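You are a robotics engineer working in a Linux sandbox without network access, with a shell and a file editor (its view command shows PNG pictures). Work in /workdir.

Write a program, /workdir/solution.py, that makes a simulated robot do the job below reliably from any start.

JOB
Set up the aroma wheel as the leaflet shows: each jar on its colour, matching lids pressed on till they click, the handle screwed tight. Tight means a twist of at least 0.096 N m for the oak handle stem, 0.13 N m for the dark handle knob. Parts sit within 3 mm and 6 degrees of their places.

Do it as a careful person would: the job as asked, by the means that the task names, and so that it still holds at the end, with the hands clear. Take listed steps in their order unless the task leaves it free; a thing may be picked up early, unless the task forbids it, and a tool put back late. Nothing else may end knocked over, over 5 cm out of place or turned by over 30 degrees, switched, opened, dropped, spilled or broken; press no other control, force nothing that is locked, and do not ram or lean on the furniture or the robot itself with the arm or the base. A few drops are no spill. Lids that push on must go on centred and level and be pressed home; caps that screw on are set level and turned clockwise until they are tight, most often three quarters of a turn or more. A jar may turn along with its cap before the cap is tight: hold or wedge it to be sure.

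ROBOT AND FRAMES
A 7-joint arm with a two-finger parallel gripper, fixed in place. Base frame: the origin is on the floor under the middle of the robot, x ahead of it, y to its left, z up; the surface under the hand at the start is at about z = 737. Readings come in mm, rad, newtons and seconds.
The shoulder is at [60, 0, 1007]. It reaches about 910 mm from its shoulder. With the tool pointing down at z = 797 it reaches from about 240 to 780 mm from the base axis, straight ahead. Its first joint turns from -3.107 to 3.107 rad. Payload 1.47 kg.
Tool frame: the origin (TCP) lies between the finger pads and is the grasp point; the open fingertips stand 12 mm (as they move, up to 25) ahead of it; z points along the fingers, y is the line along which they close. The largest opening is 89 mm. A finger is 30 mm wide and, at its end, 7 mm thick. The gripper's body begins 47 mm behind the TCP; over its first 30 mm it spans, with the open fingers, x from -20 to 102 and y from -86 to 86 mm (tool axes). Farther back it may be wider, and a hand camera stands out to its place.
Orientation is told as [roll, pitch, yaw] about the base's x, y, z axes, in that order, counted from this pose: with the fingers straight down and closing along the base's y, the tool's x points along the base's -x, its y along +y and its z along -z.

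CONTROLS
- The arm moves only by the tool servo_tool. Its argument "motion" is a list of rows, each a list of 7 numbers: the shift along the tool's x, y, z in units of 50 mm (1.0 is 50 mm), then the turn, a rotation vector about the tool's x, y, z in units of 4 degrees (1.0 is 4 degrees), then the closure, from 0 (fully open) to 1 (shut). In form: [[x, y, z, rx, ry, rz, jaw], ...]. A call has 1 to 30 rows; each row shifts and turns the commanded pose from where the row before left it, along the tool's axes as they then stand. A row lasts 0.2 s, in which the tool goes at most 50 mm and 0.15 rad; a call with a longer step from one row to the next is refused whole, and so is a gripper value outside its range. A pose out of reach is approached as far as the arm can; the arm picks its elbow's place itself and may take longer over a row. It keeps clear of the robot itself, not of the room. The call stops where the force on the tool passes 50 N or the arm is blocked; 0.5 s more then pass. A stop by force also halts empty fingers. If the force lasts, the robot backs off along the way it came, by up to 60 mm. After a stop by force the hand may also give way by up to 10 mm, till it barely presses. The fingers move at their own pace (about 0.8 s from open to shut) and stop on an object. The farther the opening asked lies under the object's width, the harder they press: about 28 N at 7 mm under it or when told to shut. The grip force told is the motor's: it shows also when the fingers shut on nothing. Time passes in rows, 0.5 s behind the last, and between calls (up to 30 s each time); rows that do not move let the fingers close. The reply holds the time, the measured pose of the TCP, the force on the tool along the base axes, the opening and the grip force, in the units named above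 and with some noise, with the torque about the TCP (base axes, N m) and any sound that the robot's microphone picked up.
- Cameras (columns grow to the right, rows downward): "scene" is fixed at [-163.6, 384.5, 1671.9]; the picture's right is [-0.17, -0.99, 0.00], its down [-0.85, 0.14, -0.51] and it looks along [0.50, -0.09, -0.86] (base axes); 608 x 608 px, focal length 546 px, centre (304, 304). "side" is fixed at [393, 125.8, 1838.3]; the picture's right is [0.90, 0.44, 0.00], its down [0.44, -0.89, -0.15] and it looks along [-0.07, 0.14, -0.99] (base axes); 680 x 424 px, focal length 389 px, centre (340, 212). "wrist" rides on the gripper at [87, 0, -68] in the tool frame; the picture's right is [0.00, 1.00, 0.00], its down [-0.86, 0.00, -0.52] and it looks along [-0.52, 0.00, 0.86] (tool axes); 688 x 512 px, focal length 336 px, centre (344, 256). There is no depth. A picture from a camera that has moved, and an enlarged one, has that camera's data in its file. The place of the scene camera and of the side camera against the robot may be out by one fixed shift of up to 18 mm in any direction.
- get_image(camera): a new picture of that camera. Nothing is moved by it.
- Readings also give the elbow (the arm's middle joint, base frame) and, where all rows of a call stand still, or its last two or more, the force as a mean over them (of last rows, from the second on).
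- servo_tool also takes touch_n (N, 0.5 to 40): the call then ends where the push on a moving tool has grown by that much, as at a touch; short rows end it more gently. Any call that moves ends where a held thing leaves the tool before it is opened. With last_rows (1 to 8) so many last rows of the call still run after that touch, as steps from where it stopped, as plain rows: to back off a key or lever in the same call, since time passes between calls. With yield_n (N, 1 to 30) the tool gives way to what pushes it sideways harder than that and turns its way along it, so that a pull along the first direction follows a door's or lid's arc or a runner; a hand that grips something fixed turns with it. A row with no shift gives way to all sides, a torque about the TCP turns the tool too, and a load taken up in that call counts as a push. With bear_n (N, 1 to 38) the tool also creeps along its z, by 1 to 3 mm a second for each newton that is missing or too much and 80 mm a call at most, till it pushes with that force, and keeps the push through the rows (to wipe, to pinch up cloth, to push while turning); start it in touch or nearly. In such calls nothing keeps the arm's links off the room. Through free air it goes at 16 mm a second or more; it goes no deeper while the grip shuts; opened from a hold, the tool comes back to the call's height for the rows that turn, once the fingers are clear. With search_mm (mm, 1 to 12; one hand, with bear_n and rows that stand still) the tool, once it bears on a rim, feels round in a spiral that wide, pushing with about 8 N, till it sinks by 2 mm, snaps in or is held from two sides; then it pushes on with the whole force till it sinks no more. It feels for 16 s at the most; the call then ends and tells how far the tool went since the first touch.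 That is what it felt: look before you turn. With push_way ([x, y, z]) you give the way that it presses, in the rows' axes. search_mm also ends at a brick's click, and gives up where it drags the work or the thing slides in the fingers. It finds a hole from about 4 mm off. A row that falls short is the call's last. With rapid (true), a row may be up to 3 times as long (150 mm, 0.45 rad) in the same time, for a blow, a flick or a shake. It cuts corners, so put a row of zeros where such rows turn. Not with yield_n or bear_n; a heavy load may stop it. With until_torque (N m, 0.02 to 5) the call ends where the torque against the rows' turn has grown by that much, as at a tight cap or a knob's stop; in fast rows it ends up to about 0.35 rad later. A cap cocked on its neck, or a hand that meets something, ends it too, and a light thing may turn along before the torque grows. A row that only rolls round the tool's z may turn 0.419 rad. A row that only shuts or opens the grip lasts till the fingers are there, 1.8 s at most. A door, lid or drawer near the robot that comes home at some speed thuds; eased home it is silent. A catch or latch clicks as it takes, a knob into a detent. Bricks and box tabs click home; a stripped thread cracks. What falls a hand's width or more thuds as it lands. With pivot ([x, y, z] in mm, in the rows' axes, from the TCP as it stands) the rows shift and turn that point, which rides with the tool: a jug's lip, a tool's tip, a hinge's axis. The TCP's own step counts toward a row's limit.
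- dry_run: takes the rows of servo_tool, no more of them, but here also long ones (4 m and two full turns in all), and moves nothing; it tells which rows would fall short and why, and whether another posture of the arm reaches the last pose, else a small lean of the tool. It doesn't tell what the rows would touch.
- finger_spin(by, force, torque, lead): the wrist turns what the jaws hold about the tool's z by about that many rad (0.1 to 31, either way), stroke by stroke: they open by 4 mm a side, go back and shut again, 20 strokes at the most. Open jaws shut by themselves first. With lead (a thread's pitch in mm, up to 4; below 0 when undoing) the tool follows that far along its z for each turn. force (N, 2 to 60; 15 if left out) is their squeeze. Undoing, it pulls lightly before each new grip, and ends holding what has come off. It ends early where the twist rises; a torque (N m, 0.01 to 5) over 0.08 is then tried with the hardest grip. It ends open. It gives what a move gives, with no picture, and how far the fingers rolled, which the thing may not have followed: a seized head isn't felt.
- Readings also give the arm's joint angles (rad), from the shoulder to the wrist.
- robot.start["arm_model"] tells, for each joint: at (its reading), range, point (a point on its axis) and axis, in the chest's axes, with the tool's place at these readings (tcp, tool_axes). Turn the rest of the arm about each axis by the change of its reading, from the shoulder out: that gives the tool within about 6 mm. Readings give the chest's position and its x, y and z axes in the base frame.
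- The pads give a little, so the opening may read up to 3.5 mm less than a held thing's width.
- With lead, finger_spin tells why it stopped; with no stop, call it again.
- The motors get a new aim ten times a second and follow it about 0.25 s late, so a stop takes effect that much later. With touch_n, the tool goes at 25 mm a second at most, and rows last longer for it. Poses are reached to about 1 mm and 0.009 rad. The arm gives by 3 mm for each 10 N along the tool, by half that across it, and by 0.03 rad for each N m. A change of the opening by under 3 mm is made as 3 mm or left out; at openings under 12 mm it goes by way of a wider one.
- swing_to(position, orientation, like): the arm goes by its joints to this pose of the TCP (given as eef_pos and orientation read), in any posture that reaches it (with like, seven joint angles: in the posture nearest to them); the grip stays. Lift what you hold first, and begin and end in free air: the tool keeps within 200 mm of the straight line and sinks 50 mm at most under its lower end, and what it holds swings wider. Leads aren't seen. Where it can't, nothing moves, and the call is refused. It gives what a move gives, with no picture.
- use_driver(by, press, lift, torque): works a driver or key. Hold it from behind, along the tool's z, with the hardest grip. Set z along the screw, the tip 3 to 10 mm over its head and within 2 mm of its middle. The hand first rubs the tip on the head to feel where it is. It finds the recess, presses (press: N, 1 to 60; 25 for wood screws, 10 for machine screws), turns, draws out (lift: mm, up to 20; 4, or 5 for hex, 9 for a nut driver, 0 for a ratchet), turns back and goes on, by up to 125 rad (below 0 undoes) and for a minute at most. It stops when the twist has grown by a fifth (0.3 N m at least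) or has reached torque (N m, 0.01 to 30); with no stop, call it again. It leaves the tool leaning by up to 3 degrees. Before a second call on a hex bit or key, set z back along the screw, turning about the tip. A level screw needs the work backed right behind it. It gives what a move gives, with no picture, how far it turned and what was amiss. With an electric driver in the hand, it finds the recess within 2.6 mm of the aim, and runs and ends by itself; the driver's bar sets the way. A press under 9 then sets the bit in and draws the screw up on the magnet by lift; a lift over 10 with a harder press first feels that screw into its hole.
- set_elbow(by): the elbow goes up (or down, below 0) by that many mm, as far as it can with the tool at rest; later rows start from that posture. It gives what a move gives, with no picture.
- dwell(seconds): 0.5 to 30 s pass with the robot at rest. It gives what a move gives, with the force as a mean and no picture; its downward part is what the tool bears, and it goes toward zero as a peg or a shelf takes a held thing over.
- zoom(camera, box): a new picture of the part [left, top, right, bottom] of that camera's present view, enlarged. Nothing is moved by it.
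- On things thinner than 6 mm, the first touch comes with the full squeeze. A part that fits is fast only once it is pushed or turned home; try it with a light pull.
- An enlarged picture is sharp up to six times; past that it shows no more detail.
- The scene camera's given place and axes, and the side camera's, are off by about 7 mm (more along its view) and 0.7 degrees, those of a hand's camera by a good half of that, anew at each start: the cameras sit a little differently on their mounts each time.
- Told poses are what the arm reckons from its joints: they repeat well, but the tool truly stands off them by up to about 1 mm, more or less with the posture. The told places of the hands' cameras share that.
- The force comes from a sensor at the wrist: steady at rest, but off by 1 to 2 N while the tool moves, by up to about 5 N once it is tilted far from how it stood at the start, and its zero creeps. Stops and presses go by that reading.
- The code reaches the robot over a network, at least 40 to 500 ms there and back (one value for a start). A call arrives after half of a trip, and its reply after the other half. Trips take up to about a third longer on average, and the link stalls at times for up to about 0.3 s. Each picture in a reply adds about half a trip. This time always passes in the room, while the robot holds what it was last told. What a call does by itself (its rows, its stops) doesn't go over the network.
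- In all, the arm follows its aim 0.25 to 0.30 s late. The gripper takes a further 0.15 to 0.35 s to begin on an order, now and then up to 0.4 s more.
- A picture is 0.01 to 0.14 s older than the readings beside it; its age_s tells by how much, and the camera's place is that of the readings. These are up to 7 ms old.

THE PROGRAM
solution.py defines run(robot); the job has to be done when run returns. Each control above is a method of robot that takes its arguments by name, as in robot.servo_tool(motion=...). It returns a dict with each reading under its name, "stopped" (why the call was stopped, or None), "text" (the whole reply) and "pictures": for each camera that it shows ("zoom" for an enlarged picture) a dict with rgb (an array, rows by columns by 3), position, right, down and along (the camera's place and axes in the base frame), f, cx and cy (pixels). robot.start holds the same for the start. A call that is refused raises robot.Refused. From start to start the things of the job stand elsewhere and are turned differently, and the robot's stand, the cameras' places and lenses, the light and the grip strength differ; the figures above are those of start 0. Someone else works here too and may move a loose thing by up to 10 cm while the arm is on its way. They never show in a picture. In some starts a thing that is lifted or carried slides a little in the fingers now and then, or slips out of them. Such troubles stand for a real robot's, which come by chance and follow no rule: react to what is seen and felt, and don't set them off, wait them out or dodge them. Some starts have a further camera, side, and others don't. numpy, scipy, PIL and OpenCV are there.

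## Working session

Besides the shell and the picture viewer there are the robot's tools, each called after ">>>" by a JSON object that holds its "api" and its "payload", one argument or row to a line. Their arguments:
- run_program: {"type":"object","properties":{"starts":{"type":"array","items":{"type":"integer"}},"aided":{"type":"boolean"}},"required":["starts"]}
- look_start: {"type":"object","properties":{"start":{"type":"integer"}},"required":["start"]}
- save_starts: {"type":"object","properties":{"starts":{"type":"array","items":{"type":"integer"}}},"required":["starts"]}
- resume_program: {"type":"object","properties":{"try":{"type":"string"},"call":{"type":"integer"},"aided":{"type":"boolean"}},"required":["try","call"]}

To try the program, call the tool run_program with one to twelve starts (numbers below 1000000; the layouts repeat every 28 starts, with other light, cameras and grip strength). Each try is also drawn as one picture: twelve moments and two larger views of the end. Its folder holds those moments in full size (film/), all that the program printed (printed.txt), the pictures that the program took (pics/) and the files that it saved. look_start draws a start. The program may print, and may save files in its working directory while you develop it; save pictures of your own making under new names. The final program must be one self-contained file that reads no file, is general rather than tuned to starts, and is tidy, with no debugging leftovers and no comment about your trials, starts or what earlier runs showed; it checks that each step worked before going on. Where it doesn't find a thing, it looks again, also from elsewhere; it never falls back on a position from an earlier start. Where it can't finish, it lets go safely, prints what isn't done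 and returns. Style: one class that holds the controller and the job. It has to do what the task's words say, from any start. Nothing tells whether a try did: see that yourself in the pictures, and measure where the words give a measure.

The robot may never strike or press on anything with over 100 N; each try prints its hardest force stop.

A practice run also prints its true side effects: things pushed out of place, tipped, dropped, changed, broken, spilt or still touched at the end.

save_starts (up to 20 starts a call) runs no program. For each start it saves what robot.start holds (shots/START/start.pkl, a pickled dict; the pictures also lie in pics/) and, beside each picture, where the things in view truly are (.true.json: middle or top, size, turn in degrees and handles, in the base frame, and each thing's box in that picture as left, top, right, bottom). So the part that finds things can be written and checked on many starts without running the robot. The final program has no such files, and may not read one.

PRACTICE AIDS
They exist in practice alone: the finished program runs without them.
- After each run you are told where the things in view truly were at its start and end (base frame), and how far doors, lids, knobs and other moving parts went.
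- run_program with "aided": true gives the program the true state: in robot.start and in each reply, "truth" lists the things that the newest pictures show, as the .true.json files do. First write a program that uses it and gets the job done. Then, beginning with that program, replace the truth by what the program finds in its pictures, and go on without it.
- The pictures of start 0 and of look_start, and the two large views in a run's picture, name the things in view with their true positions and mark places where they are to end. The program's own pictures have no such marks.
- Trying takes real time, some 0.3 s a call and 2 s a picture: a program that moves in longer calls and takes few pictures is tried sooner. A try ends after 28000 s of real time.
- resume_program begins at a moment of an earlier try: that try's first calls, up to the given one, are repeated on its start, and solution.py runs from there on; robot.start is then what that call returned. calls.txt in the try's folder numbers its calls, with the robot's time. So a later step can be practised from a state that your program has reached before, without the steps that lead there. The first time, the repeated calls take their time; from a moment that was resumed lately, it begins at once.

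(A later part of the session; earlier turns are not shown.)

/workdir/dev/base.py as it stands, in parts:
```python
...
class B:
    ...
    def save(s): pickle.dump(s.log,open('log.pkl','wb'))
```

>>> {"api": "run_program", "payload": {
  "starts": [197,198,199,200,201,202,204,205,207,208,210,211],
  "aided": false
}}

```text
start 197: the program ran to its end; ended at 1279 s after 629 calls; force stops 0; side effects: none; picture: runs/030_start197/film.png
truly, at the start (base frame, mm): aroma wheel middle [335.0, 366.0, 756.0], turned -55.0 degrees; lemon aroma jar middle [381.0, 647.0, 762.0], turned -141.0 degrees; apple aroma jar middle [405.0, 708.0, 762.0], turned -106.0 degrees; peach aroma jar middle [160.0, 309.0, 762.0], turned -43.0 degrees; rose aroma jar middle [285.0, 772.0, 762.0], turned 91.0 degrees; cherry aroma jar middle [236.0, 549.0, 762.0], turned -29.0 degrees; plum aroma jar middle [165.0, 488.0, 762.0], turned 130.0 degrees; violet aroma jar middle [295.0, 614.0, 762.0], turned 120.0 degrees; vanilla aroma jar middle [114.0, 576.0, 762.0], turned 119.0 degrees; brass collar middle [602.0, 206.0, 742.0], turned -177.0 degrees; yellow jar lid middle [431.0, 63.0, 745.0], turned -97.0 degrees; green jar lid middle [583.0, 99.0, 745.0], turned -138.0 degrees; orange jar lid middle [719.0, 276.0, 745.0], turned 140.0 degrees; pink jar lid middle [539.0, 276.0, 745.0], turned 149.0 degrees; red jar lid middle [613.0, 21.0, 745.0], turned 148.0 degrees; purple jar lid middle [488.0, 126.0, 745.0], turned 75.0 degrees
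truly, at the end (base frame, mm): aroma wheel middle [335.0, 366.0, 756.0], turned -55.0 degrees; lemon aroma jar middle [296.0, 304.0, 781.0], turned -77.0 degrees; apple aroma jar middle [351.0, 296.0, 781.0], turned 122.0 degrees; peach aroma jar middle [397.0, 327.0, 781.0], turned -149.0 degrees; rose aroma jar middle [406.0, 382.0, 781.0], turned 33.0 degrees; cherry aroma jar middle [373.0, 427.0, 781.0], turned -42.0 degrees; plum aroma jar middle [320.0, 436.0, 781.0], turned 154.0 degrees; violet aroma jar middle [275.0, 405.0, 781.0], turned -162.0 degrees; vanilla aroma jar middle [265.0, 350.0, 781.0], turned -136.0 degrees; brass collar middle [336.0, 365.0, 840.0], turned -145.0 degrees; yellow jar lid middle [296.0, 304.0, 806.0], turned 152.0 degrees; green jar lid middle [351.0, 296.0, 806.0], turned 114.0 degrees; orange jar lid middle [397.0, 327.0, 806.0], turned 105.0 degrees; pink jar lid middle [406.0, 382.0, 806.0], turned 132.0 degrees; red jar lid middle [373.0, 427.0, 806.0], turned -162.0 degrees; purple jar lid middle [320.0, 436.0, 806.0], turned 161.0 degrees
Trying again: stopped in row 5: the held thing left the tool; the commanded pose is now the measured one
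Trying again: stopped in row 6: the held thing left the tool; the commanded pose is now the measured one
Trying again: stopped in row 12: the held thing left the tool; the commanded pose is now the measured one
The aroma wheel is set up.

start 198: the program ran to its end; ended at 1070 s after 502 calls; force stops 0; side effects: none; picture: runs/030_start198/film.png
truly, at the start (base frame, mm): aroma wheel middle [431.0, 341.0, 766.0], turned 52.0 degrees; lemon aroma jar middle [226.0, 552.0, 772.0], turned 54.0 degrees; apple aroma jar middle [70.0, 461.0, 772.0], turned -62.0 degrees; peach aroma jar middle [239.0, 389.0, 772.0], turned 162.0 degrees; rose aroma jar middle [182.0, 462.0, 772.0], turned 172.0 degrees; cherry aroma jar middle [324.0, 180.0, 772.0], turned -168.0 degrees; plum aroma jar middle [256.0, 490.0, 772.0], turned 99.0 degrees; violet aroma jar middle [209.0, 310.0, 772.0], turned -160.0 degrees; vanilla aroma jar middle [453.0, 544.0, 772.0], turned -3.0 degrees; brass collar middle [724.0, 99.0, 752.0], turned -54.0 degrees; yellow jar lid middle [449.0, 112.0, 755.0], turned 14.0 degrees; green jar lid middle [509.0, 90.0, 755.0], turned -55.0 degrees; orange jar lid middle [642.0, 398.0, 755.0], turned -74.0 degrees; pink jar lid middle [585.0, 223.0, 755.0], turned -170.0 degrees; red jar lid middle [609.0, -63.0, 755.0], turned 20.0 degrees; purple jar lid middle [594.0, 71.0, 755.0], turned 55.0 degrees
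truly, at the end (base frame, mm): aroma wheel middle [431.0, 341.0, 766.0], turned 52.0 degrees; lemon aroma jar middle [501.0, 322.0, 791.0], turned -30.0 degrees; apple aroma jar middle [494.0, 376.0, 791.0], turned -123.0 degrees; peach aroma jar middle [450.0, 409.0, 791.0], turned 171.0 degrees; rose aroma jar middle [396.0, 403.0, 791.0], turned -143.0 degrees; cherry aroma jar middle [362.0, 360.0, 791.0], turned -38.0 degrees; plum aroma jar middle [369.0, 306.0, 791.0], turned -131.0 degrees; violet aroma jar middle [412.0, 271.0, 791.0], turned 34.0 degrees; vanilla aroma jar middle [467.0, 278.0, 791.0], turned -119.0 degrees; brass collar middle [431.0, 341.0, 850.0], turned -27.0 degrees; yellow jar lid middle [501.0, 322.0, 817.0], turned -17.0 degrees; green jar lid middle [494.0, 376.0, 817.0], turned -37.0 degrees; orange jar lid middle [450.0, 409.0, 817.0], turned -1.0 degrees; pink jar lid middle [396.0, 403.0, 817.0], turned -73.0 degrees; red jar lid middle [362.0, 360.0, 817.0], turned -169.0 degrees; purple jar lid middle [369.0, 306.0, 817.0], turned -113.0 degrees
The aroma wheel is set up.

start 199: the program ran to its end; ended at 1294 s after 601 calls; force stops 0; side effects: none; picture: runs/030_start199/film.png
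truly, at the start (base frame, mm): aroma wheel middle [377.0, 416.0, 765.0], turned -36.0 degrees; lemon aroma jar middle [206.0, 478.0, 771.0], turned 59.0 degrees; apple aroma jar middle [171.0, 570.0, 771.0], turned -91.0 degrees; peach aroma jar middle [43.0, 425.0, 771.0], turned 176.0 degrees; rose aroma jar middle [269.0, 281.0, 771.0], turned -66.0 degrees; cherry aroma jar middle [168.0, 355.0, 771.0], turned -22.0 degrees; plum aroma jar middle [264.0, 559.0, 771.0], turned -119.0 degrees; violet aroma jar middle [198.0, 671.0, 771.0], turned 80.0 degrees; vanilla aroma jar middle [59.0, 635.0, 771.0], turned 28.0 degrees; brass collar middle [527.0, 308.0, 751.0], turned -81.0 degrees; yellow jar lid middle [641.0, 152.0, 754.0], turned -60.0 degrees; green jar lid middle [770.0, 245.0, 754.0], turned 32.0 degrees; orange jar lid middle [467.0, 238.0, 754.0], turned 14.0 degrees; pink jar lid middle [631.0, 358.0, 754.0], turned -108.0 degrees; red jar lid middle [488.0, 124.0, 754.0], turned 115.0 degrees; purple jar lid middle [413.0, 193.0, 754.0], turned 18.0 degrees
truly, at the end (base frame, mm): aroma wheel middle [377.0, 416.0, 765.0], turned -36.0 degrees; lemon aroma jar middle [360.0, 346.0, 790.0], turned -117.0 degrees; apple aroma jar middle [415.0, 355.0, 790.0], turned 134.0 degrees; peach aroma jar middle [447.0, 399.0, 790.0], turned 70.0 degrees; rose aroma jar middle [438.0, 452.0, 790.0], turned -88.0 degrees; cherry aroma jar middle [394.0, 486.0, 790.0], turned -18.0 degrees; plum aroma jar middle [340.0, 477.0, 790.0], turned -67.0 degrees; violet aroma jar middle [307.0, 433.0, 790.0], turned 171.0 degrees; vanilla aroma jar middle [316.0, 379.0, 790.0], turned 148.0 degrees; brass collar middle [377.0, 416.0, 849.0], turned -70.0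 degrees; yellow jar lid middle [360.0, 346.0, 816.0], turned 179.0 degrees; green jar lid middle [415.0, 355.0, 816.0], turned -45.0 degrees; orange jar lid middle [447.0, 399.0, 816.0], turned -28.0 degrees; pink jar lid middle [438.0, 452.0, 816.0], turned -110.0 degrees; red jar lid middle [394.0, 486.0, 816.0], turned 174.0 degrees; purple jar lid middle [340.0, 477.0, 816.0], turned 110.0 degrees
Trying again: stopped in row 5: the held thing left the tool; the commanded pose is now the measured one
Trying again: stopped in row 10: the held thing left the tool; the commanded pose is now the measured one
The aroma wheel is set up.

start 200: the program ran to its end; ended at 1425 s after 606 calls; force stops 0; side effects: none; picture: runs/030_start200/film.png
truly, at the start (base frame, mm): aroma wheel middle [478.0, 287.0, 754.0], turned -49.0 degrees; lemon aroma jar middle [202.0, 449.0, 760.0], turned -1.0 degrees; apple aroma jar middle [309.0, 356.0, 760.0], turned -156.0 degrees; peach aroma jar middle [363.0, 624.0, 760.0], turned -135.0 degrees; rose aroma jar middle [296.0, 572.0, 760.0], turned 98.0 degrees; cherry aroma jar middle [418.0, 101.0, 760.0], turned -18.0 degrees; plum aroma jar middle [471.0, 495.0, 760.0], turned -120.0 degrees; violet aroma jar middle [345.0, 446.0, 760.0], turned 161.0 degrees; vanilla aroma jar middle [191.0, 526.0, 760.0], turned 62.0 degrees; brass collar middle [640.0, 25.0, 740.0], turned 48.0 degrees; yellow jar lid middle [537.0, -10.0, 743.0], turned 45.0 degrees; green jar lid middle [837.0, 231.0, 743.0], turned 167.0 degrees; orange jar lid middle [790.0, 176.0, 743.0], turned -166.0 degrees; pink jar lid middle [709.0, 218.0, 743.0], turned 53.0 degrees; red jar lid middle [634.0, 218.0, 743.0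], turned 51.0 degrees; purple jar lid middle [596.0, -86.0, 743.0], turned -91.0 degrees
truly, at the end (base frame, mm): aroma wheel middle [478.0, 287.0, 754.0], turned -49.0 degrees; lemon aroma jar middle [445.0, 224.0, 779.0], turned 169.0 degrees; apple aroma jar middle [500.0, 220.0, 779.0], turned 78.0 degrees; peach aroma jar middle [542.0, 256.0, 779.0], turned 135.0 degrees; rose aroma jar middle [545.0, 309.0, 779.0], turned 49.0 degrees; cherry aroma jar middle [511.0, 352.0, 779.0], turned 29.0 degrees; plum aroma jar middle [456.0, 356.0, 779.0], turned -63.0 degrees; violet aroma jar middle [414.0, 320.0, 779.0], turned -103.0 degrees; vanilla aroma jar middle [409.0, 265.0, 779.0], turned 177.0 degrees; brass collar middle [478.0, 288.0, 838.0], turned 74.0 degrees; yellow jar lid middle [445.0, 224.0, 805.0], turned -71.0 degrees; green jar lid middle [500.0, 220.0, 805.0], turned 61.0 degrees; orange jar lid middle [542.0, 256.0, 805.0], turned 154.0 degrees; pink jar lid middle [545.0, 309.0, 805.0], turned 53.0 degrees; red jar lid middle [511.0, 352.0, 805.0], turned 94.0 degrees; purple jar lid middle [456.0, 356.0, 805.0], turned 26.0 degrees
The aroma wheel is set up.

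start 201: the program ran to its end; ended at 1169 s after 572 calls; force stops 0; side effects: none; picture: runs/030_start201/film.png
truly, at the start (base frame, mm): aroma wheel middle [400.0, 468.0, 759.0], turned 51.0 degrees; lemon aroma jar middle [265.0, 568.0, 765.0], turned 56.0 degrees; apple aroma jar middle [228.0, 651.0, 765.0], turned -51.0 degrees; peach aroma jar middle [297.0, 613.0, 765.0], turned 9.0 degrees; rose aroma jar middle [192.0, 556.0, 765.0], turned 113.0 degrees; cherry aroma jar middle [60.0, 549.0, 765.0], turned 115.0 degrees; plum aroma jar middle [188.0, 397.0, 765.0], turned -73.0 degrees; violet aroma jar middle [238.0, 812.0, 765.0], turned -153.0 degrees; vanilla aroma jar middle [130.0, 432.0, 765.0], turned -59.0 degrees; brass collar middle [437.0, 215.0, 745.0], turned 38.0 degrees; yellow jar lid middle [641.0, 304.0, 748.0], turned 116.0 degrees; green jar lid middle [542.0, 382.0, 748.0], turned 179.0 degrees; orange jar lid middle [328.0, 323.0, 748.0], turned -138.0 degrees; pink jar lid middle [393.0, 265.0, 748.0], turned -154.0 degrees; red jar lid middle [606.0, 60.0, 748.0], turned 108.0 degrees; purple jar lid middle [614.0, 235.0, 748.0], turned -87.0 degrees
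truly, at the end (base frame, mm): aroma wheel middle [400.0, 468.0, 759.0], turned 51.0 degrees; lemon aroma jar middle [470.0, 447.0, 784.0], turned -30.0 degrees; apple aroma jar middle [463.0, 501.0, 784.0], turned -98.0 degrees; peach aroma jar middle [421.0, 536.0, 784.0], turned 13.0 degrees; rose aroma jar middle [367.0, 531.0, 784.0], turned 153.0 degrees; cherry aroma jar middle [332.0, 489.0, 784.0], turned -171.0 degrees; plum aroma jar middle [338.0, 434.0, 784.0], turned 63.0 degrees; violet aroma jar middle [379.0, 398.0, 784.0], turned 46.0 degrees; vanilla aroma jar middle [435.0, 405.0, 784.0], turned 163.0 degrees; brass collar middle [400.0, 468.0, 843.0], turned 66.0 degrees; yellow jar lid middle [470.0, 447.0, 810.0], turned 72.0 degrees; green jar lid middle [463.0, 501.0, 810.0], turned -174.0 degrees; orange jar lid middle [421.0, 536.0, 810.0], turned -115.0 degrees; pink jar lid middle [367.0, 531.0, 810.0], turned -77.0 degrees; red jar lid middle [332.0, 489.0, 810.0], turned -96.0 degrees; purple jar lid middle [338.0, 434.0, 810.0], turned 98.0 degrees
Trying again: the fingers missed the brass collar
The aroma wheel is set up.

start 202: the program ran to its end; ended at 1490 s after 591 calls; force stops 0; side effects: none; picture: runs/030_start202/film.png
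truly, at the start (base frame, mm): aroma wheel middle [423.0, 443.0, 758.0], turned -45.0 degrees; lemon aroma jar middle [74.0, 646.0, 764.0], turned 50.0 degrees; apple aroma jar middle [213.0, 572.0, 764.0], turned -65.0 degrees; peach aroma jar middle [241.0, 356.0, 764.0], turned -44.0 degrees; rose aroma jar middle [262.0, 665.0, 764.0], turned -67.0 degrees; cherry aroma jar middle [230.0, 746.0, 764.0], turned 166.0 degrees; plum aroma jar middle [274.0, 791.0, 764.0], turned -97.0 degrees; violet aroma jar middle [104.0, 581.0, 764.0], turned -25.0 degrees; vanilla aroma jar middle [168.0, 703.0, 764.0], turned -144.0 degrees; brass collar middle [476.0, 238.0, 744.0], turned -28.0 degrees; yellow jar lid middle [582.0, 204.0, 747.0], turned 87.0 degrees; green jar lid middle [613.0, 404.0, 747.0], turned 85.0 degrees; orange jar lid middle [546.0, 129.0, 747.0], turned -173.0 degrees; pink jar lid middle [554.0, 311.0, 747.0], turned 135.0 degrees; red jar lid middle [534.0, 593.0, 747.0], turned -127.0 degrees; purple jar lid middle [644.0, 101.0, 747.0], turned -70.0 degrees
truly, at the end (base frame, mm): aroma wheel middle [423.0, 443.0, 758.0], turned -45.0 degrees; lemon aroma jar middle [396.0, 376.0, 783.0], turned -145.0 degrees; apple aroma jar middle [451.0, 377.0, 783.0], turned 154.0 degrees; peach aroma jar middle [490.0, 416.0, 783.0], turned -128.0 degrees; rose aroma jar middle [489.0, 470.0, 783.0], turned -117.0 degrees; cherry aroma jar middle [450.0, 509.0, 783.0], turned 174.0 degrees; plum aroma jar middle [396.0, 509.0, 783.0], turned -94.0 degrees; violet aroma jar middle [357.0, 470.0, 783.0], turned 47.0 degrees; vanilla aroma jar middle [356.0, 414.0, 783.0], turned -23.0 degrees; brass collar middle [423.0, 443.0, 842.0], turned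 -12.0 degrees; yellow jar lid middle [396.0, 376.0, 809.0], turned -41.0 degrees; green jar lid middle [451.0, 377.0, 809.0], turned -18.0 degrees; orange jar lid middle [490.0, 416.0, 809.0], turned 151.0 degrees; pink jar lid middle [489.0, 470.0, 809.0], turned 125.0 degrees; red jar lid middle [450.0, 509.0, 809.0], turned -110.0 degrees; purple jar lid middle [396.0, 509.0, 809.0], turned 34.0 degrees
The aroma wheel is set up.

start 204: the program ran to its end; ended at 1152 s after 553 calls; force stops 0; side effects: none; picture: runs/030_start204/film.png
truly, at the start (base frame, mm): aroma wheel middle [438.0, 284.0, 767.0], turned -50.0 degrees; lemon aroma jar middle [207.0, 358.0, 774.0], turned -139.0 degrees; apple aroma jar middle [478.0, 684.0, 774.0], turned -101.0 degrees; peach aroma jar middle [299.0, 528.0, 774.0], turned 67.0 degrees; rose aroma jar middle [234.0, 490.0, 774.0], turned 99.0 degrees; cherry aroma jar middle [248.0, 569.0, 774.0], turned 12.0 degrees; plum aroma jar middle [409.0, 571.0, 774.0], turned 75.0 degrees; violet aroma jar middle [375.0, 96.0, 774.0], turned -15.0 degrees; vanilla aroma jar middle [174.0, 464.0, 774.0], turned 78.0 degrees; brass collar middle [659.0, 177.0, 753.0], turned 163.0 degrees; yellow jar lid middle [662.0, 22.0, 757.0], turned 109.0 degrees; green jar lid middle [463.0, 503.0, 757.0], turned 112.0 degrees; orange jar lid middle [506.0, 117.0, 757.0], turned 57.0 degrees; pink jar lid middle [491.0, -13.0, 757.0], turned -108.0 degrees; red jar lid middle [553.0, 158.0, 757.0], turned 70.0 degrees; purple jar lid middle [423.0, 34.0, 757.0], turned -175.0 degrees
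truly, at the end (base frame, mm): aroma wheel middle [438.0, 284.0, 767.0], turned -50.0 degrees; lemon aroma jar middle [404.0, 220.0, 793.0], turned 37.0 degrees; apple aroma jar middle [459.0, 216.0, 793.0], turned 129.0 degrees; peach aroma jar middle [502.0, 251.0, 793.0], turned -24.0 degrees; rose aroma jar middle [507.0, 306.0, 793.0], turned 46.0 degrees; cherry aroma jar middle [470.0, 347.0, 793.0], turned 3.0 degrees; plum aroma jar middle [417.0, 353.0, 793.0], turned 123.0 degrees; violet aroma jar middle [375.0, 318.0, 793.0], turned 123.0 degrees; vanilla aroma jar middle [370.0, 263.0, 793.0], turned -163.0 degrees; brass collar middle [438.0, 284.0, 852.0], turned 174.0 degrees; yellow jar lid middle [404.0, 220.0, 818.0], turned -10.0 degrees; green jar lid middle [459.0, 216.0, 818.0], turned -12.0 degrees; orange jar lid middle [502.0, 251.0, 818.0], turned 14.0 degrees; pink jar lid middle [507.0, 306.0, 818.0], turned -89.0 degrees; red jar lid middle [470.0, 347.0, 818.0], turned 115.0 degrees; purple jar lid middle [417.0, 353.0, 818.0], turned -72.0 degrees
The aroma wheel is set up.

start 205: the program ran to its end; ended at 1241 s after 579 calls; force stops 0; side effects: none; picture: runs/030_start205/film.png
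truly, at the start (base frame, mm): aroma wheel middle [497.0, 326.0, 762.0], turned -44.0 degrees; lemon aroma jar middle [246.0, 500.0, 769.0], turned -33.0 degrees; apple aroma jar middle [248.0, 327.0, 769.0], turned 125.0 degrees; peach aroma jar middle [291.0, 367.0, 769.0], turned 50.0 degrees; rose aroma jar middle [347.0, 403.0, 769.0], turned 26.0 degrees; cherry aroma jar middle [544.0, 513.0, 769.0], turned 17.0 degrees; plum aroma jar middle [98.0, 562.0, 769.0], turned 153.0 degrees; violet aroma jar middle [432.0, 534.0, 769.0], turned 168.0 degrees; vanilla aroma jar middle [495.0, 567.0, 769.0], turned -29.0 degrees; brass collar middle [729.0, 219.0, 748.0], turned 160.0 degrees; yellow jar lid middle [631.0, 45.0, 752.0], turned -93.0 degrees; green jar lid middle [301.0, 291.0, 752.0], turned -89.0 degrees; orange jar lid middle [640.0, -35.0, 752.0], turned 36.0 degrees; pink jar lid middle [760.0, 79.0, 752.0], turned 171.0 degrees; red jar lid middle [851.0, 238.0, 752.0], turned 42.0 degrees; purple jar lid middle [566.0, 73.0, 752.0], turned -104.0 degrees
truly, at the end (base frame, mm): aroma wheel middle [497.0, 326.0, 762.0], turned -44.0 degrees; lemon aroma jar middle [470.0, 259.0, 788.0], turned 147.0 degrees; apple aroma jar middle [526.0, 261.0, 788.0], turned -1.0 degrees; peach aroma jar middle [564.0, 301.0, 788.0], turned -29.0 degrees; rose aroma jar middle [562.0, 355.0, 788.0], turned -4.0 degrees; cherry aroma jar middle [523.0, 393.0, 788.0], turned 39.0 degrees; plum aroma jar middle [468.0, 392.0, 788.0], turned 179.0 degrees; violet aroma jar middle [430.0, 353.0, 788.0], turned -89.0 degrees; vanilla aroma jar middle [431.0, 297.0, 788.0], turned 117.0 degrees; brass collar middle [497.0, 327.0, 846.0], turned 167.0 degrees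; yellow jar lid middle [470.0, 259.0, 813.0], turned 150.0 degrees; green jar lid middle [526.0, 261.0, 813.0], turned 155.0 degrees; orange jar lid middle [564.0, 301.0, 813.0], turned 19.0 degrees; pink jar lid middle [562.0, 355.0, 813.0], turned -171.0 degrees; red jar lid middle [523.0, 393.0, 813.0], turned 93.0 degrees; purple jar lid middle [468.0, 392.0, 813.0], turned 1.0 degrees
Trying again: the fingers missed the brass collar
The aroma wheel is set up.

start 207: the program ran to its end; ended at 1256 s after 547 calls; force stops 0; side effects: none; picture: runs/030_start207/film.png
truly, at the start (base frame, mm): aroma wheel middle [476.0, 359.0, 750.0], turned -47.0 degrees; lemon aroma jar middle [151.0, 477.0, 757.0], turned -18.0 degrees; apple aroma jar middle [481.0, 645.0, 757.0], turned -163.0 degrees; peach aroma jar middle [425.0, 598.0, 757.0], turned 136.0 degrees; rose aroma jar middle [232.0, 440.0, 757.0], turned -23.0 degrees; cherry aroma jar middle [632.0, 210.0, 757.0], turned -150.0 degrees; plum aroma jar middle [338.0, 588.0, 757.0], turned 161.0 degrees; violet aroma jar middle [328.0, 259.0, 757.0], turned -180.0 degrees; vanilla aroma jar middle [71.0, 591.0, 757.0], turned 132.0 degrees; brass collar middle [759.0, -10.0, 736.0], turned -69.0 degrees; yellow jar lid middle [869.0, 189.0, 740.0], turned 88.0 degrees; green jar lid middle [611.0, 454.0, 740.0], turned -105.0 degrees; orange jar lid middle [659.0, 306.0, 740.0], turned -40.0 degrees; pink jar lid middle [686.0, 387.0, 740.0], turned -113.0 degrees; red jar lid middle [725.0, 116.0, 740.0], turned -12.0 degrees; purple jar lid middle [437.0, 177.0, 740.0], turned -54.0 degrees
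truly, at the end (base frame, mm): aroma wheel middle [476.0, 359.0, 750.0], turned -47.0 degrees; lemon aroma jar middle [447.0, 294.0, 776.0], turned 148.0 degrees; apple aroma jar middle [502.0, 292.0, 776.0], turned 72.0 degrees; peach aroma jar middle [542.0, 330.0, 776.0], turned 54.0 degrees; rose aroma jar middle [543.0, 385.0, 776.0], turned -71.0 degrees; cherry aroma jar middle [505.0, 424.0, 776.0], turned -102.0 degrees; plum aroma jar middle [451.0, 427.0, 776.0], turned -153.0 degrees; violet aroma jar middle [411.0, 390.0, 776.0], turned -68.0 degrees; vanilla aroma jar middle [409.0, 334.0, 776.0], turned -118.0 degrees; brass collar middle [476.0, 360.0, 835.0], turned -33.0 degrees; yellow jar lid middle [447.0, 294.0, 801.0], turned -39.0 degrees; green jar lid middle [502.0, 292.0, 801.0], turned 148.0 degrees; orange jar lid middle [542.0, 330.0, 801.0], turned -91.0 degrees; pink jar lid middle [543.0, 385.0, 801.0], turned -124.0 degrees; red jar lid middle [505.0, 424.0, 801.0], turned 44.0 degrees; purple jar lid middle [451.0, 427.0, 801.0], turned 31.0 degrees
The aroma wheel is set up.

start 208: the program ran to its end; ended at 1220 s after 570 calls; force stops 0; side effects: none; picture: runs/030_start208/film.png
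truly, at the start (base frame, mm): aroma wheel middle [403.0, 346.0, 751.0], turned 126.0 degrees; lemon aroma jar middle [236.0, 489.0, 758.0], turned -106.0 degrees; apple aroma jar middle [204.0, 677.0, 758.0], turned 11.0 degrees; peach aroma jar middle [356.0, 615.0, 758.0], turned 35.0 degrees; rose aroma jar middle [322.0, 743.0, 758.0], turned -73.0 degrees; cherry aroma jar middle [147.0, 553.0, 758.0], turned -51.0 degrees; plum aroma jar middle [441.0, 715.0, 758.0], turned 120.0 degrees; violet aroma jar middle [266.0, 618.0, 758.0], turned 95.0 degrees; vanilla aroma jar middle [46.0, 620.0, 758.0], turned -161.0 degrees; brass collar middle [559.0, 56.0, 737.0], turned -180.0 degrees; yellow jar lid middle [671.0, 179.0, 741.0], turned 91.0 degrees; green jar lid middle [768.0, 95.0, 741.0], turned -85.0 degrees; orange jar lid middle [491.0, 187.0, 741.0], turned -45.0 degrees; pink jar lid middle [799.0, 271.0, 741.0], turned 64.0 degrees; red jar lid middle [608.0, 9.0, 741.0], turned -130.0 degrees; purple jar lid middle [548.0, 223.0, 741.0], turned 150.0 degrees
truly, at the end (base frame, mm): aroma wheel middle [403.0, 346.0, 751.0], turned 126.0 degrees; lemon aroma jar middle [440.0, 407.0, 777.0], turned -118.0 degrees; apple aroma jar middle [386.0, 416.0, 777.0], turned 36.0 degrees; peach aroma jar middle [342.0, 385.0, 777.0], turned 119.0 degrees; rose aroma jar middle [333.0, 330.0, 777.0], turned 50.0 degrees; cherry aroma jar middle [365.0, 285.0, 777.0], turned 116.0 degrees; plum aroma jar middle [419.0, 276.0, 777.0], turned -36.0 degrees; violet aroma jar middle [464.0, 308.0, 777.0], turned -7.0 degrees; vanilla aroma jar middle [472.0, 362.0, 777.0], turned 121.0 degrees; brass collar middle [403.0, 346.0, 836.0], turned -145.0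 degrees; yellow jar lid middle [440.0, 407.0, 802.0], turned 133.0 degrees; green jar lid middle [386.0, 416.0, 802.0], turned 8.0 degrees; orange jar lid middle [342.0, 385.0, 802.0], turned 81.0 degrees; pink jar lid middle [333.0, 330.0, 802.0], turned -105.0 degrees; red jar lid middle [365.0, 285.0, 802.0], turned 118.0 degrees; purple jar lid middle [419.0, 276.0, 802.0], turned 50.0 degrees
The aroma wheel is set up.

start 210: the program ran to its end; ended at 1248 s after 542 calls; force stops 0; side effects: none; picture: runs/030_start210/film.png
truly, at the start (base frame, mm): aroma wheel middle [537.0, 197.0, 751.0], turned -70.0 degrees; lemon aroma jar middle [376.0, 311.0, 757.0], turned -130.0 degrees; apple aroma jar middle [373.0, 473.0, 757.0], turned -13.0 degrees; peach aroma jar middle [270.0, 285.0, 757.0], turned -46.0 degrees; rose aroma jar middle [471.0, 404.0, 757.0], turned 117.0 degrees; cherry aroma jar middle [215.0, 476.0, 757.0], turned 81.0 degrees; plum aroma jar middle [309.0, 180.0, 757.0], turned -1.0 degrees; violet aroma jar middle [112.0, 405.0, 757.0], turned -131.0 degrees; vanilla aroma jar middle [447.0, 587.0, 757.0], turned 105.0 degrees; brass collar middle [774.0, 137.0, 737.0], turned 31.0 degrees; yellow jar lid middle [699.0, 82.0, 740.0], turned -67.0 degrees; green jar lid middle [654.0, -92.0, 740.0], turned 35.0 degrees; orange jar lid middle [637.0, -204.0, 740.0], turned -85.0 degrees; pink jar lid middle [586.0, -71.0, 740.0], turned -121.0 degrees; red jar lid middle [517.0, -131.0, 740.0], turned 90.0 degrees; purple jar lid middle [770.0, -42.0, 740.0], turned -167.0 degrees
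truly, at the end (base frame, mm): aroma wheel middle [537.0, 197.0, 751.0], turned -70.0 degrees; lemon aroma jar middle [485.0, 149.0, 776.0], turned 49.0 degrees; apple aroma jar middle [535.0, 125.0, 776.0], turned -162.0 degrees; peach aroma jar middle [587.0, 144.0, 776.0], turned -147.0 degrees; rose aroma jar middle [610.0, 194.0, 776.0], turned 71.0 degrees; cherry aroma jar middle [590.0, 246.0, 776.0], turned 51.0 degrees; plum aroma jar middle [541.0, 270.0, 776.0], turned 50.0 degrees; violet aroma jar middle [489.0, 250.0, 776.0], turned -83.0 degrees; vanilla aroma jar middle [466.0, 201.0, 776.0], turned -136.0 degrees; brass collar middle [537.0, 198.0, 835.0], turned 31.0 degrees; yellow jar lid middle [485.0, 149.0, 802.0], turned 151.0 degrees; green jar lid middle [535.0, 125.0, 802.0], turned -48.0 degrees; orange jar lid middle [587.0, 144.0, 802.0], turned -113.0 degrees; pink jar lid middle [610.0, 194.0, 802.0], turned -115.0 degrees; red jar lid middle [590.0, 246.0, 802.0], turned 149.0 degrees; purple jar lid middle [541.0, 270.0, 802.0], turned -76.0 degrees
Trying again: stopped in row 4: the held thing left the tool; the commanded pose is now the measured one
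The aroma wheel is set up.

start 211: the program ran to its end; ended at 1811 s after 762 calls; force stops 0; side effects: none; picture: runs/030_start211/film.png
truly, at the start (base frame, mm): aroma wheel middle [486.0, 265.0, 764.0], turned -47.0 degrees; lemon aroma jar middle [296.0, 401.0, 771.0], turned -103.0 degrees; apple aroma jar middle [290.0, 236.0, 771.0], turned 164.0 degrees; peach aroma jar middle [161.0, 407.0, 771.0], turned 17.0 degrees; rose aroma jar middle [459.0, 447.0, 771.0], turned 39.0 degrees; cherry aroma jar middle [265.0, 302.0, 771.0], turned 138.0 degrees; plum aroma jar middle [392.0, 645.0, 771.0], turned -124.0 degrees; violet aroma jar middle [191.0, 344.0, 771.0], turned 52.0 degrees; vanilla aroma jar middle [286.0, 476.0, 771.0], turned -104.0 degrees; brass collar middle [681.0, 212.0, 750.0], turned -74.0 degrees; yellow jar lid middle [632.0, 16.0, 754.0], turned 50.0 degrees; green jar lid middle [674.0, 83.0, 754.0], turned -163.0 degrees; orange jar lid middle [855.0, 229.0, 754.0], turned -39.0 degrees; pink jar lid middle [511.0, 74.0, 754.0], turned 93.0 degrees; red jar lid middle [796.0, 181.0, 754.0], turned -105.0 degrees; purple jar lid middle [575.0, -24.0, 754.0], turned -16.0 degrees
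truly, at the end (base frame, mm): aroma wheel middle [486.0, 265.0, 764.0], turned -47.0 degrees; lemon aroma jar middle [455.0, 200.0, 790.0], turned 94.0 degrees; apple aroma jar middle [511.0, 198.0, 790.0], turned 49.0 degrees; peach aroma jar middle [552.0, 235.0, 790.0], turned -87.0 degrees; rose aroma jar middle [552.0, 290.0, 790.0], turned 9.0 degrees; cherry aroma jar middle [516.0, 331.0, 790.0], turned 148.0 degrees; plum aroma jar middle [461.0, 333.0, 790.0], turned -79.0 degrees; violet aroma jar middle [421.0, 296.0, 790.0], turned 137.0 degrees; vanilla aroma jar middle [419.0, 241.0, 790.0], turned 19.0 degrees; brass collar middle [486.0, 266.0, 849.0], turned -69.0 degrees; yellow jar lid middle [455.0, 200.0, 815.0], turned -68.0 degrees; green jar lid middle [511.0, 198.0, 815.0], turned 119.0 degrees; orange jar lid middle [552.0, 235.0, 815.0], turned -79.0 degrees; pink jar lid middle [552.0, 290.0, 815.0], turned 104.0 degrees; red jar lid middle [516.0, 331.0, 815.0], turned -145.0 degrees; purple jar lid middle [461.0, 333.0, 815.0], turned 96.0 degrees
Trying again: stopped in row 5: the held thing left the tool; the commanded pose is now the measured one
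Trying again: the fingers did not get round the red lid
The aroma wheel is set up.
```

```bash
cd /workdir && cmp solution.py runs/030_start211/solution.py && cmp solution.py dev/final_030.txt && echo same; ls runs | tail -3; rm -f /tmp/m.png /tmp/m2.png; python3 dev/endsheet.py 030; for r in runs/030_start*; do echo $r spins $(grep -c finger_spin $r/calls.txt) slips $(grep -c "left the tool" $r/printed.txt) misses $(grep -c "missed" $r/printed.txt); done
```

```text
same
030_start208
030_start210
030_start211
runs/030_start197 spins 7 slips 3 misses 0
runs/030_start198 spins 7 slips 0 misses 0
runs/030_start199 spins 7 slips 2 misses 0
runs/030_start200 spins 7 slips 0 misses 0
runs/030_start201 spins 7 slips 0 misses 1
runs/030_start202 spins 7 slips 0 misses 0
runs/030_start204 spins 7 slips 0 misses 0
runs/030_start205 spins 7 slips 0 misses 1
runs/030_start207 spins 7 slips 0 misses 0
runs/030_start208 spins 7 slips 0 misses 0
runs/030_start210 spins 7 slips 1 misses 0
runs/030_start211 spins 7 slips 1 misses 0
```

View /tmp/m2.png

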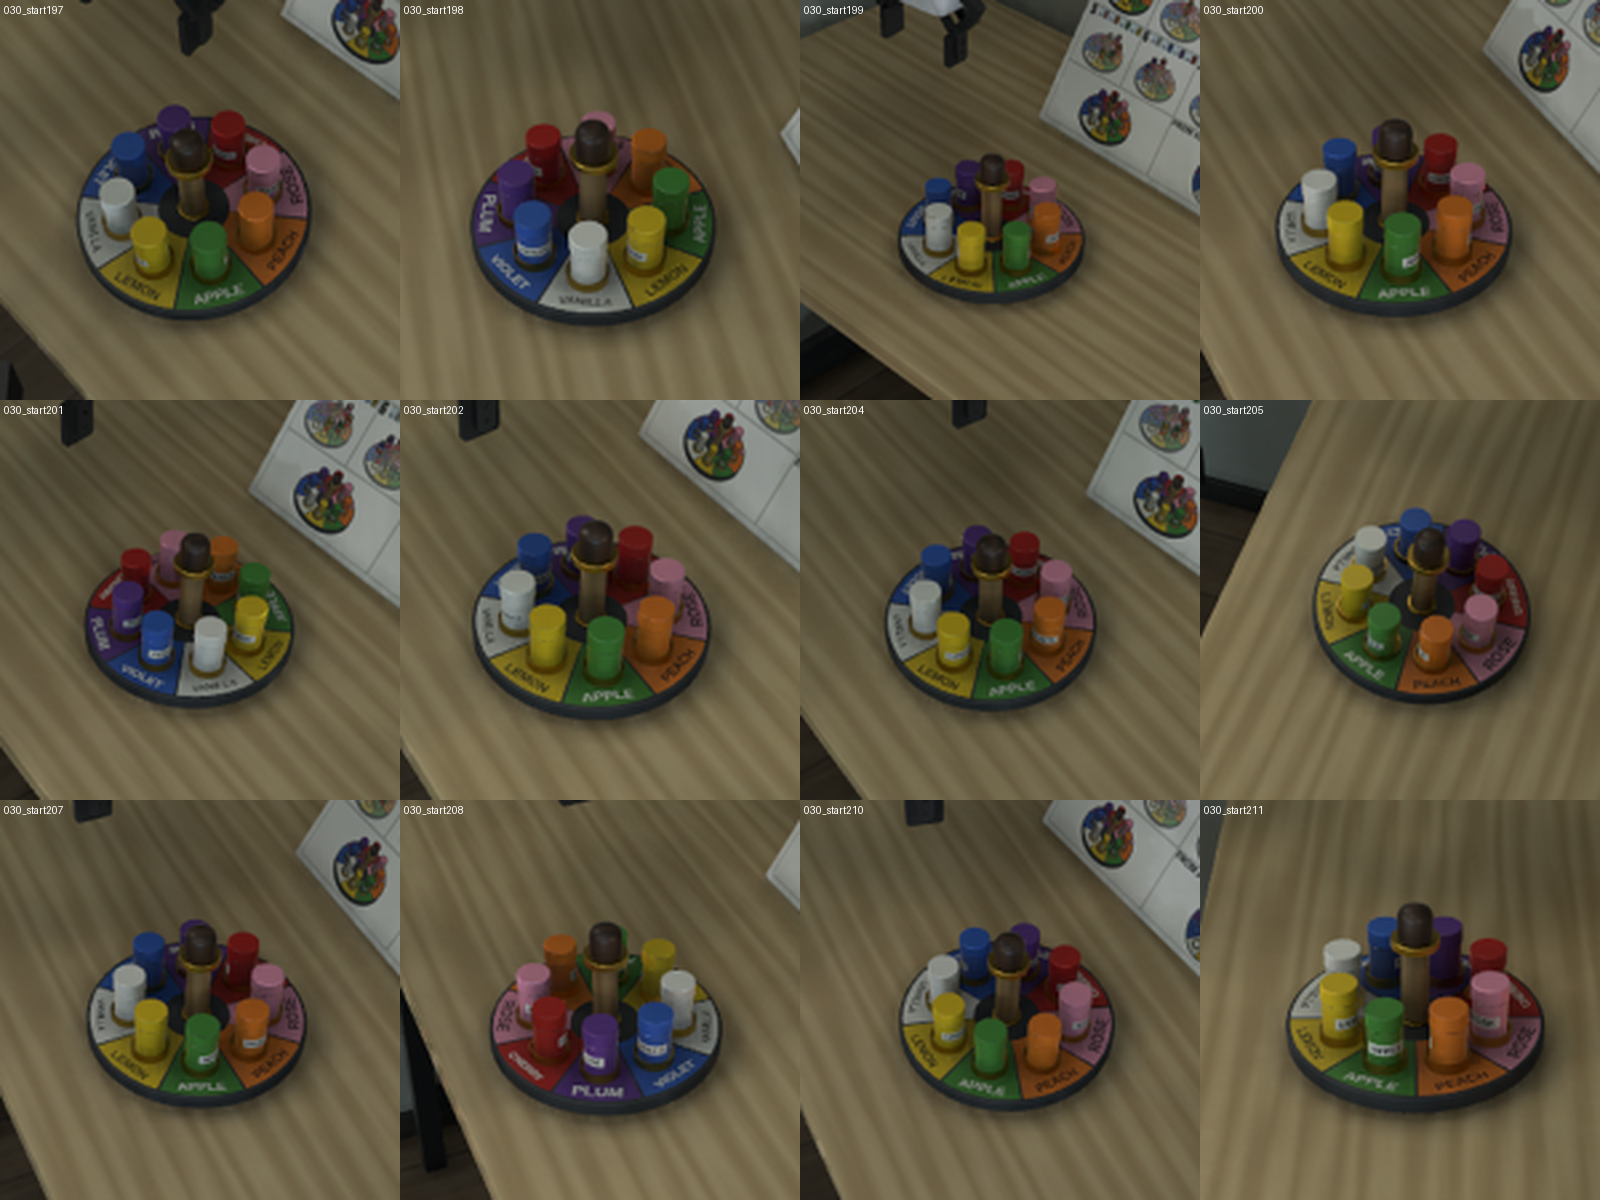

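View /workdir/runs/030_start211/film.png

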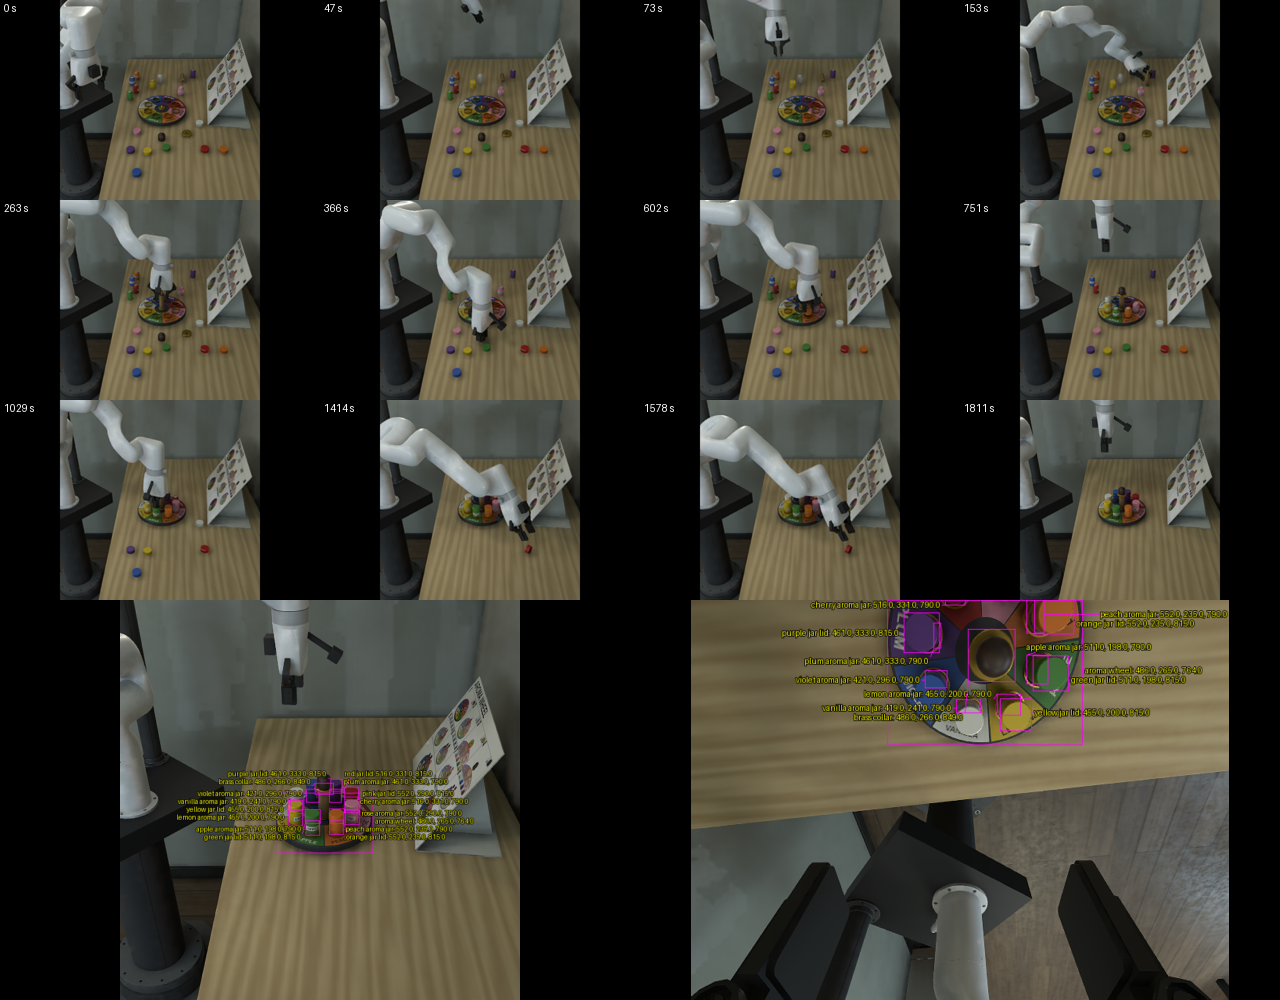

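```bash
cd /workdir && awk '$2>1290' runs/030_start211/calls.txt | awk '{printf "%s:%d%s ", $1,$2,substr($4,1,2)}' | fold -w 220; echo; ls runs/030_start211/pics | grep png | tail -130 | tr '\n' ' ' | sed 's/.png//g; s/_wrist/w/g; s/_zoom/z/g'
```

```text
521:1290se 522:1292se 523:1292ge 524:1299se 525:1301se 526:1302ge 527:1302zo 528:1306se 529:1307ge 530:1308zo 531:1311se 532:1311ge 533:1312zo 534:1322se 535:1323se 536:1323ge 537:1330se 538:1332se 539:1333ge 540:1334zo 
541:1338se 542:1338ge 543:1339zo 544:1342se 545:1342ge 546:1343zo 547:1352se 548:1353se 549:1354ge 550:1361se 551:1363se 552:1364ge 553:1364zo 554:1368se 555:1369ge 556:1369zo 557:1372se 558:1373ge 559:1374zo 560:1383se 
561:1384se 562:1385ge 563:1392se 564:1394se 565:1394ge 566:1395zo 567:1399se 568:1399ge 569:1400zo 570:1403se 571:1404ge 572:1404zo 573:1414se 574:1415se 575:1416ge 576:1423se 577:1424se 578:1426sw 579:1429se 580:1430ge 
581:1430zo 582:1434se 583:1435ge 584:1435zo 585:1438se 586:1439ge 587:1439zo 588:1449se 589:1450se 590:1450ge 591:1452se 592:1459se 593:1461se 594:1462ge 595:1462zo 596:1466se 597:1467ge 598:1468zo 599:1471se 600:1471ge 
601:1472zo 602:1481se 603:1482se 604:1483ge 605:1490se 606:1492se 607:1493ge 608:1493zo 609:1497se 610:1498ge 611:1498zo 612:1501se 613:1502ge 614:1502zo 615:1512se 616:1513se 617:1514ge 618:1521se 619:1523se 620:1523ge 
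621:1524zo 622:1528se 623:1528ge 624:1529zo 625:1532se 626:1532ge 627:1533zo 628:1543se 629:1544se 630:1544ge 631:1552se 632:1553se 633:1555sw 634:1558se 635:1558ge 636:1559zo 637:1563se 638:1563ge 639:1564zo 640:1567se 
641:1567ge 642:1568zo 643:1578se 644:1579se 645:1579ge 646:1581se 647:1584se 648:1586se 649:1586ge 650:1587zo 651:1592se 652:1593ge 653:1594zo 654:1595se 655:1599se 656:1600se 657:1602se 658:1608se 659:1608ge 660:1609zo 
661:1613se 662:1614ge 663:1614zo 664:1618se 665:1618ge 666:1619zo 667:1626se 668:1627ge 669:1628se 670:1632se 671:1633se 672:1634ge 673:1635zo 674:1637se 675:1638ge 676:1638zo 677:1640se 678:1644se 679:1646se 680:1647se 
681:1653se 682:1654ge 683:1654zo 684:1658se 685:1659ge 686:1660zo 687:1663se 688:1663ge 689:1664zo 690:1672se 691:1672ge 692:1674se 693:1677se 694:1679se 695:1679ge 696:1680zo 697:1683se 698:1683ge 699:1684zo 700:1686se 
701:1689se 702:1691se 703:1693se 704:1698se 705:1699ge 706:1700zo 707:1702sw 708:1706se 709:1707ge 710:1707zo 711:1711se 712:1711ge 713:1712zo 714:1719se 715:1720ge 716:1721se 717:1725se 718:1727se 719:1727ge 720:1728zo 
721:1733se 722:1734ge 723:1735zo 724:1736se 725:1740se 726:1741se 727:1743se 728:1748se 729:1750sw 730:1753se 731:1753ge 732:1754zo 733:1758se 734:1759ge 735:1759zo 736:1763se 737:1763ge 738:1764zo 739:1770se 740:1770ge 
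741:1772se 742:1776se 743:1778se 744:1778ge 745:1779zo 746:1783se 747:1783ge 748:1784zo 749:1785se 750:1787se 751:1790se 752:1791se 753:1793se 754:1795se 755:1795ge 756:1797se 757:1800se 758:1802se 759:1803se 760:1805se 
761:1808se 762:1810se 
520w 525w 526z 528w 529z 536w 545w 549w 550z 554w 556w 559w 560z 562w 563z 565w 566z 569w 572w 573z 575w 576z 578w 579z 582w 585w 586z 589w 590z 592w 593z 596w 599w 600z 602w 603z 605w 606z 609w 612w 613z 615w 616z 618w 619z 623w 628w 629z 631w 632z 634w 635z 638w 642w 643z 645w 646z 648w 649z 652w 656w 657z 659w 660z 662w 663z 666w 669w 670z 672w 673z 675w 676z 679w 684w 685z 687w 688z 690w 691z 695w 699w 700z 702w 703z 709w 710z 712w 713z 715w 716z 718w 722w 723z 725w 726z 732w 733z 735w 736z 739w 740z 742w 746w 747z 749w 750z 756w 757z 760w 761z 763w 764z 766w 770w 771z 773w 774z 783w 784z 786w 787z 789w 790z 792w 796w 797z 799w 800z 807w 
```

```bash
cd /workdir && rm -f /tmp/m.png && python3 - <<'E'
from PIL import Image,ImageDraw
d='runs/030_start211/pics/'
names=['560_zoom','563_zoom','566_zoom','569_wrist','582_wrist','596_wrist','609_wrist','623_wrist','638_wrist','652_wrist','666_wrist','695_wrist']
S=Image.new('RGB',(1600,900))
for i,n in enumerate(names):
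    im=Image.open(d+n+'.png').convert('RGB')
    if 'wrist' in n: im=im.crop((194,60,494,285))
    S.paste(im.resize((400,300),Image.LANCZOS),((i%4)*400,(i//4)*300)); ImageDraw.Draw(S).text(((i%4)*400+4,(i//4)*300+4),n,fill='white')
S.save('/tmp/m.png')
E
cat runs/030_start211/pics/569_wrist.json; echo; cat dev/surveytest.py | head -50; sed -n 60,140p dev/dbg.py | head -5; cat dev/rl.py
```

```text
{"position": [684.6, 168.3, 848.5], "right": [-0.108, 0.9942, 0.0022], "down": [0.4006, 0.0414, 0.9153], "along": [0.9098, 0.0997, -0.4028], "f": 336.1, "cx": 344.0, "cy": 256.0, "age_s": 0.05}
from rl import *
from stocktest import truth_of
import time
for d in sys.argv[1:]:
    R=Run(d);L=[l for l in open(R.d+'/trace.txt')]
    k=[i for i,l in enumerate(L) if '# calib True' in l]
    if not k: continue
    ns=[int(l.split()[0]) for l in L[:k[0]] if 'get_image' in l][-10:]
    nxt=[int(l.split()[0]) for l in L[k[0]:] if 'get_image' in l]
    if not nxt: continue
    j,_=R.at(nxt[0])
    views=[j.mount(R.at(n)[1],j.camera_error) for n in ns]
    old={p.name:p.foot for p in j.parts}
    for p in j.parts: p.foot=None;p.axis=UP
    t0=time.time();j.take_stock(views,[(p,j.hub,640) for p in j.parts]);out=[]
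    for p in j.parts:
        t=truth_of(R,ns,p)
        if p.foot is None: out.append(f"MISS {p.name} {p.score:.2f} {p.agree:.2f} {t and t['centre']}");continue
        m=middle_of(p.kind,p.foot,p.axis)
        if t and (span(m-t['centre'])>5 or abs(np.degrees(np.arccos(p.axis[2]))-t['tilt'])>30): out.append(f"WRONG {p.name} {p.score:.2f} {p.agree:.2f} {m} {p.axis} {t['centre']} {t['tilt']}")
        elif not t and (old[p.name] is None or span(old[p.name]-p.foot)>5): out.append(f"DIFF {p.name} {p.score:.2f} {p.agree:.2f} {p.foot} {p.axis} {old[p.name]}")
        elif p.score+p.agree<1.35: out.append(f"weak {p.name} {p.score:.2f} {p.agree:.2f}")
    print(os.path.basename(d),'%.0fs'%(time.time()-t0),'; '.join(out),flush=True)
"""run log loader: R=Run(dir); j,v=R.at(n) gives job state + view for my call number n"""
import sys,pickle,glob,os;sys.path[:0]=['/workdir','/workdir/dev']
from solution import *
np.set_printoptions(suppress=True,precision=2,linewidth=200)
class Run:
    def __init__(s,d):
        if not os.path.isdir(d): d=glob.glob('/workdir/runs/'+d+'*')[0]
        s.d=d;s.log=[pickle.loads(x) for x in pickle.load(open(d+'/log.pkl','rb'))]
        files=[f for f in sorted(glob.glob(d+'/pics/*.png'),key=lambda f:int(os.path.basename(f).split('_')[0])) if not os.path.basename(f).startswith('000')]
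        ns={int(l.split()[0]) for l in open(d+'/trace.txt') if l[0]!=' ' and (' get_image' in l or ' zoom' in l)};es=sorted({e['n']:e for e in s.log[::-1] if e['n'] in ns}.values(),key=lambda e:e['n'])
        s.e={e['n']:dict(e,file=f) for e,f in zip(es,files if len(files)-len(es)==1 else files[len(files)-len(es):])}
    def at(s,n):
        e=s.e[n];j=AromaWheelJob.__new__(AromaWheelJob);j.bounds=np.array([[0,0,-np.inf]]);j.say=lambda *a:None;j.__dict__.update(pickle.loads(pickle.dumps(e['state'])))
        return j,j.make_view(dict(e['pic'],rgb=cv2.imread(e['file'])[...,::-1]),e['hand'])
def draw(v,j,items,scale=1):
    im=cv2.resize(np.clip(v.rgb[...,::-1]*1.25,0,255).astype(np.uint8),None,fx=scale,fy=scale,interpolation=cv2.INTER_CUBIC)
    for pts,c in items:
        for p in j.project(v,pts): cv2.circle(im,tuple(np.round((p+.5)*scale-.5).astype(int).tolist()),1,c,-1)
    return im
def tile(ims,cols,w,out='/tmp/m.png'):
    ims=[cv2.resize(i,(w,int(i.shape[0]*w/i.shape[1])),interpolation=cv2.INTER_AREA) for i in ims]
    while len(ims)%cols: ims.append(ims[0][:1]*0)
    rows=[]
    for k in range(0,len(ims),cols):
        h=max(i.shape[0] for i in ims[k:k+cols]);rows.append(np.hstack([np.pad(i,((0,h-i.shape[0]),(0,0),(0,0))) for i in ims[k:k+cols]]))
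    cv2.imwrite(out,np.vstack(rows))
if __name__=='__main__':
    R=Run(sys.argv[1]);ims=[]
    for n in sys.argv[4:]:
        im=np.clip(cv2.imread(R.e[int(n)]['file'])*1.25,0,255).astype(np.uint8);cv2.putText(im,n,(4,24),0,.9,(0,0,255),2);ims.append(im)
    tile(ims,int(sys.argv[2]),int(sys.argv[3]))
```

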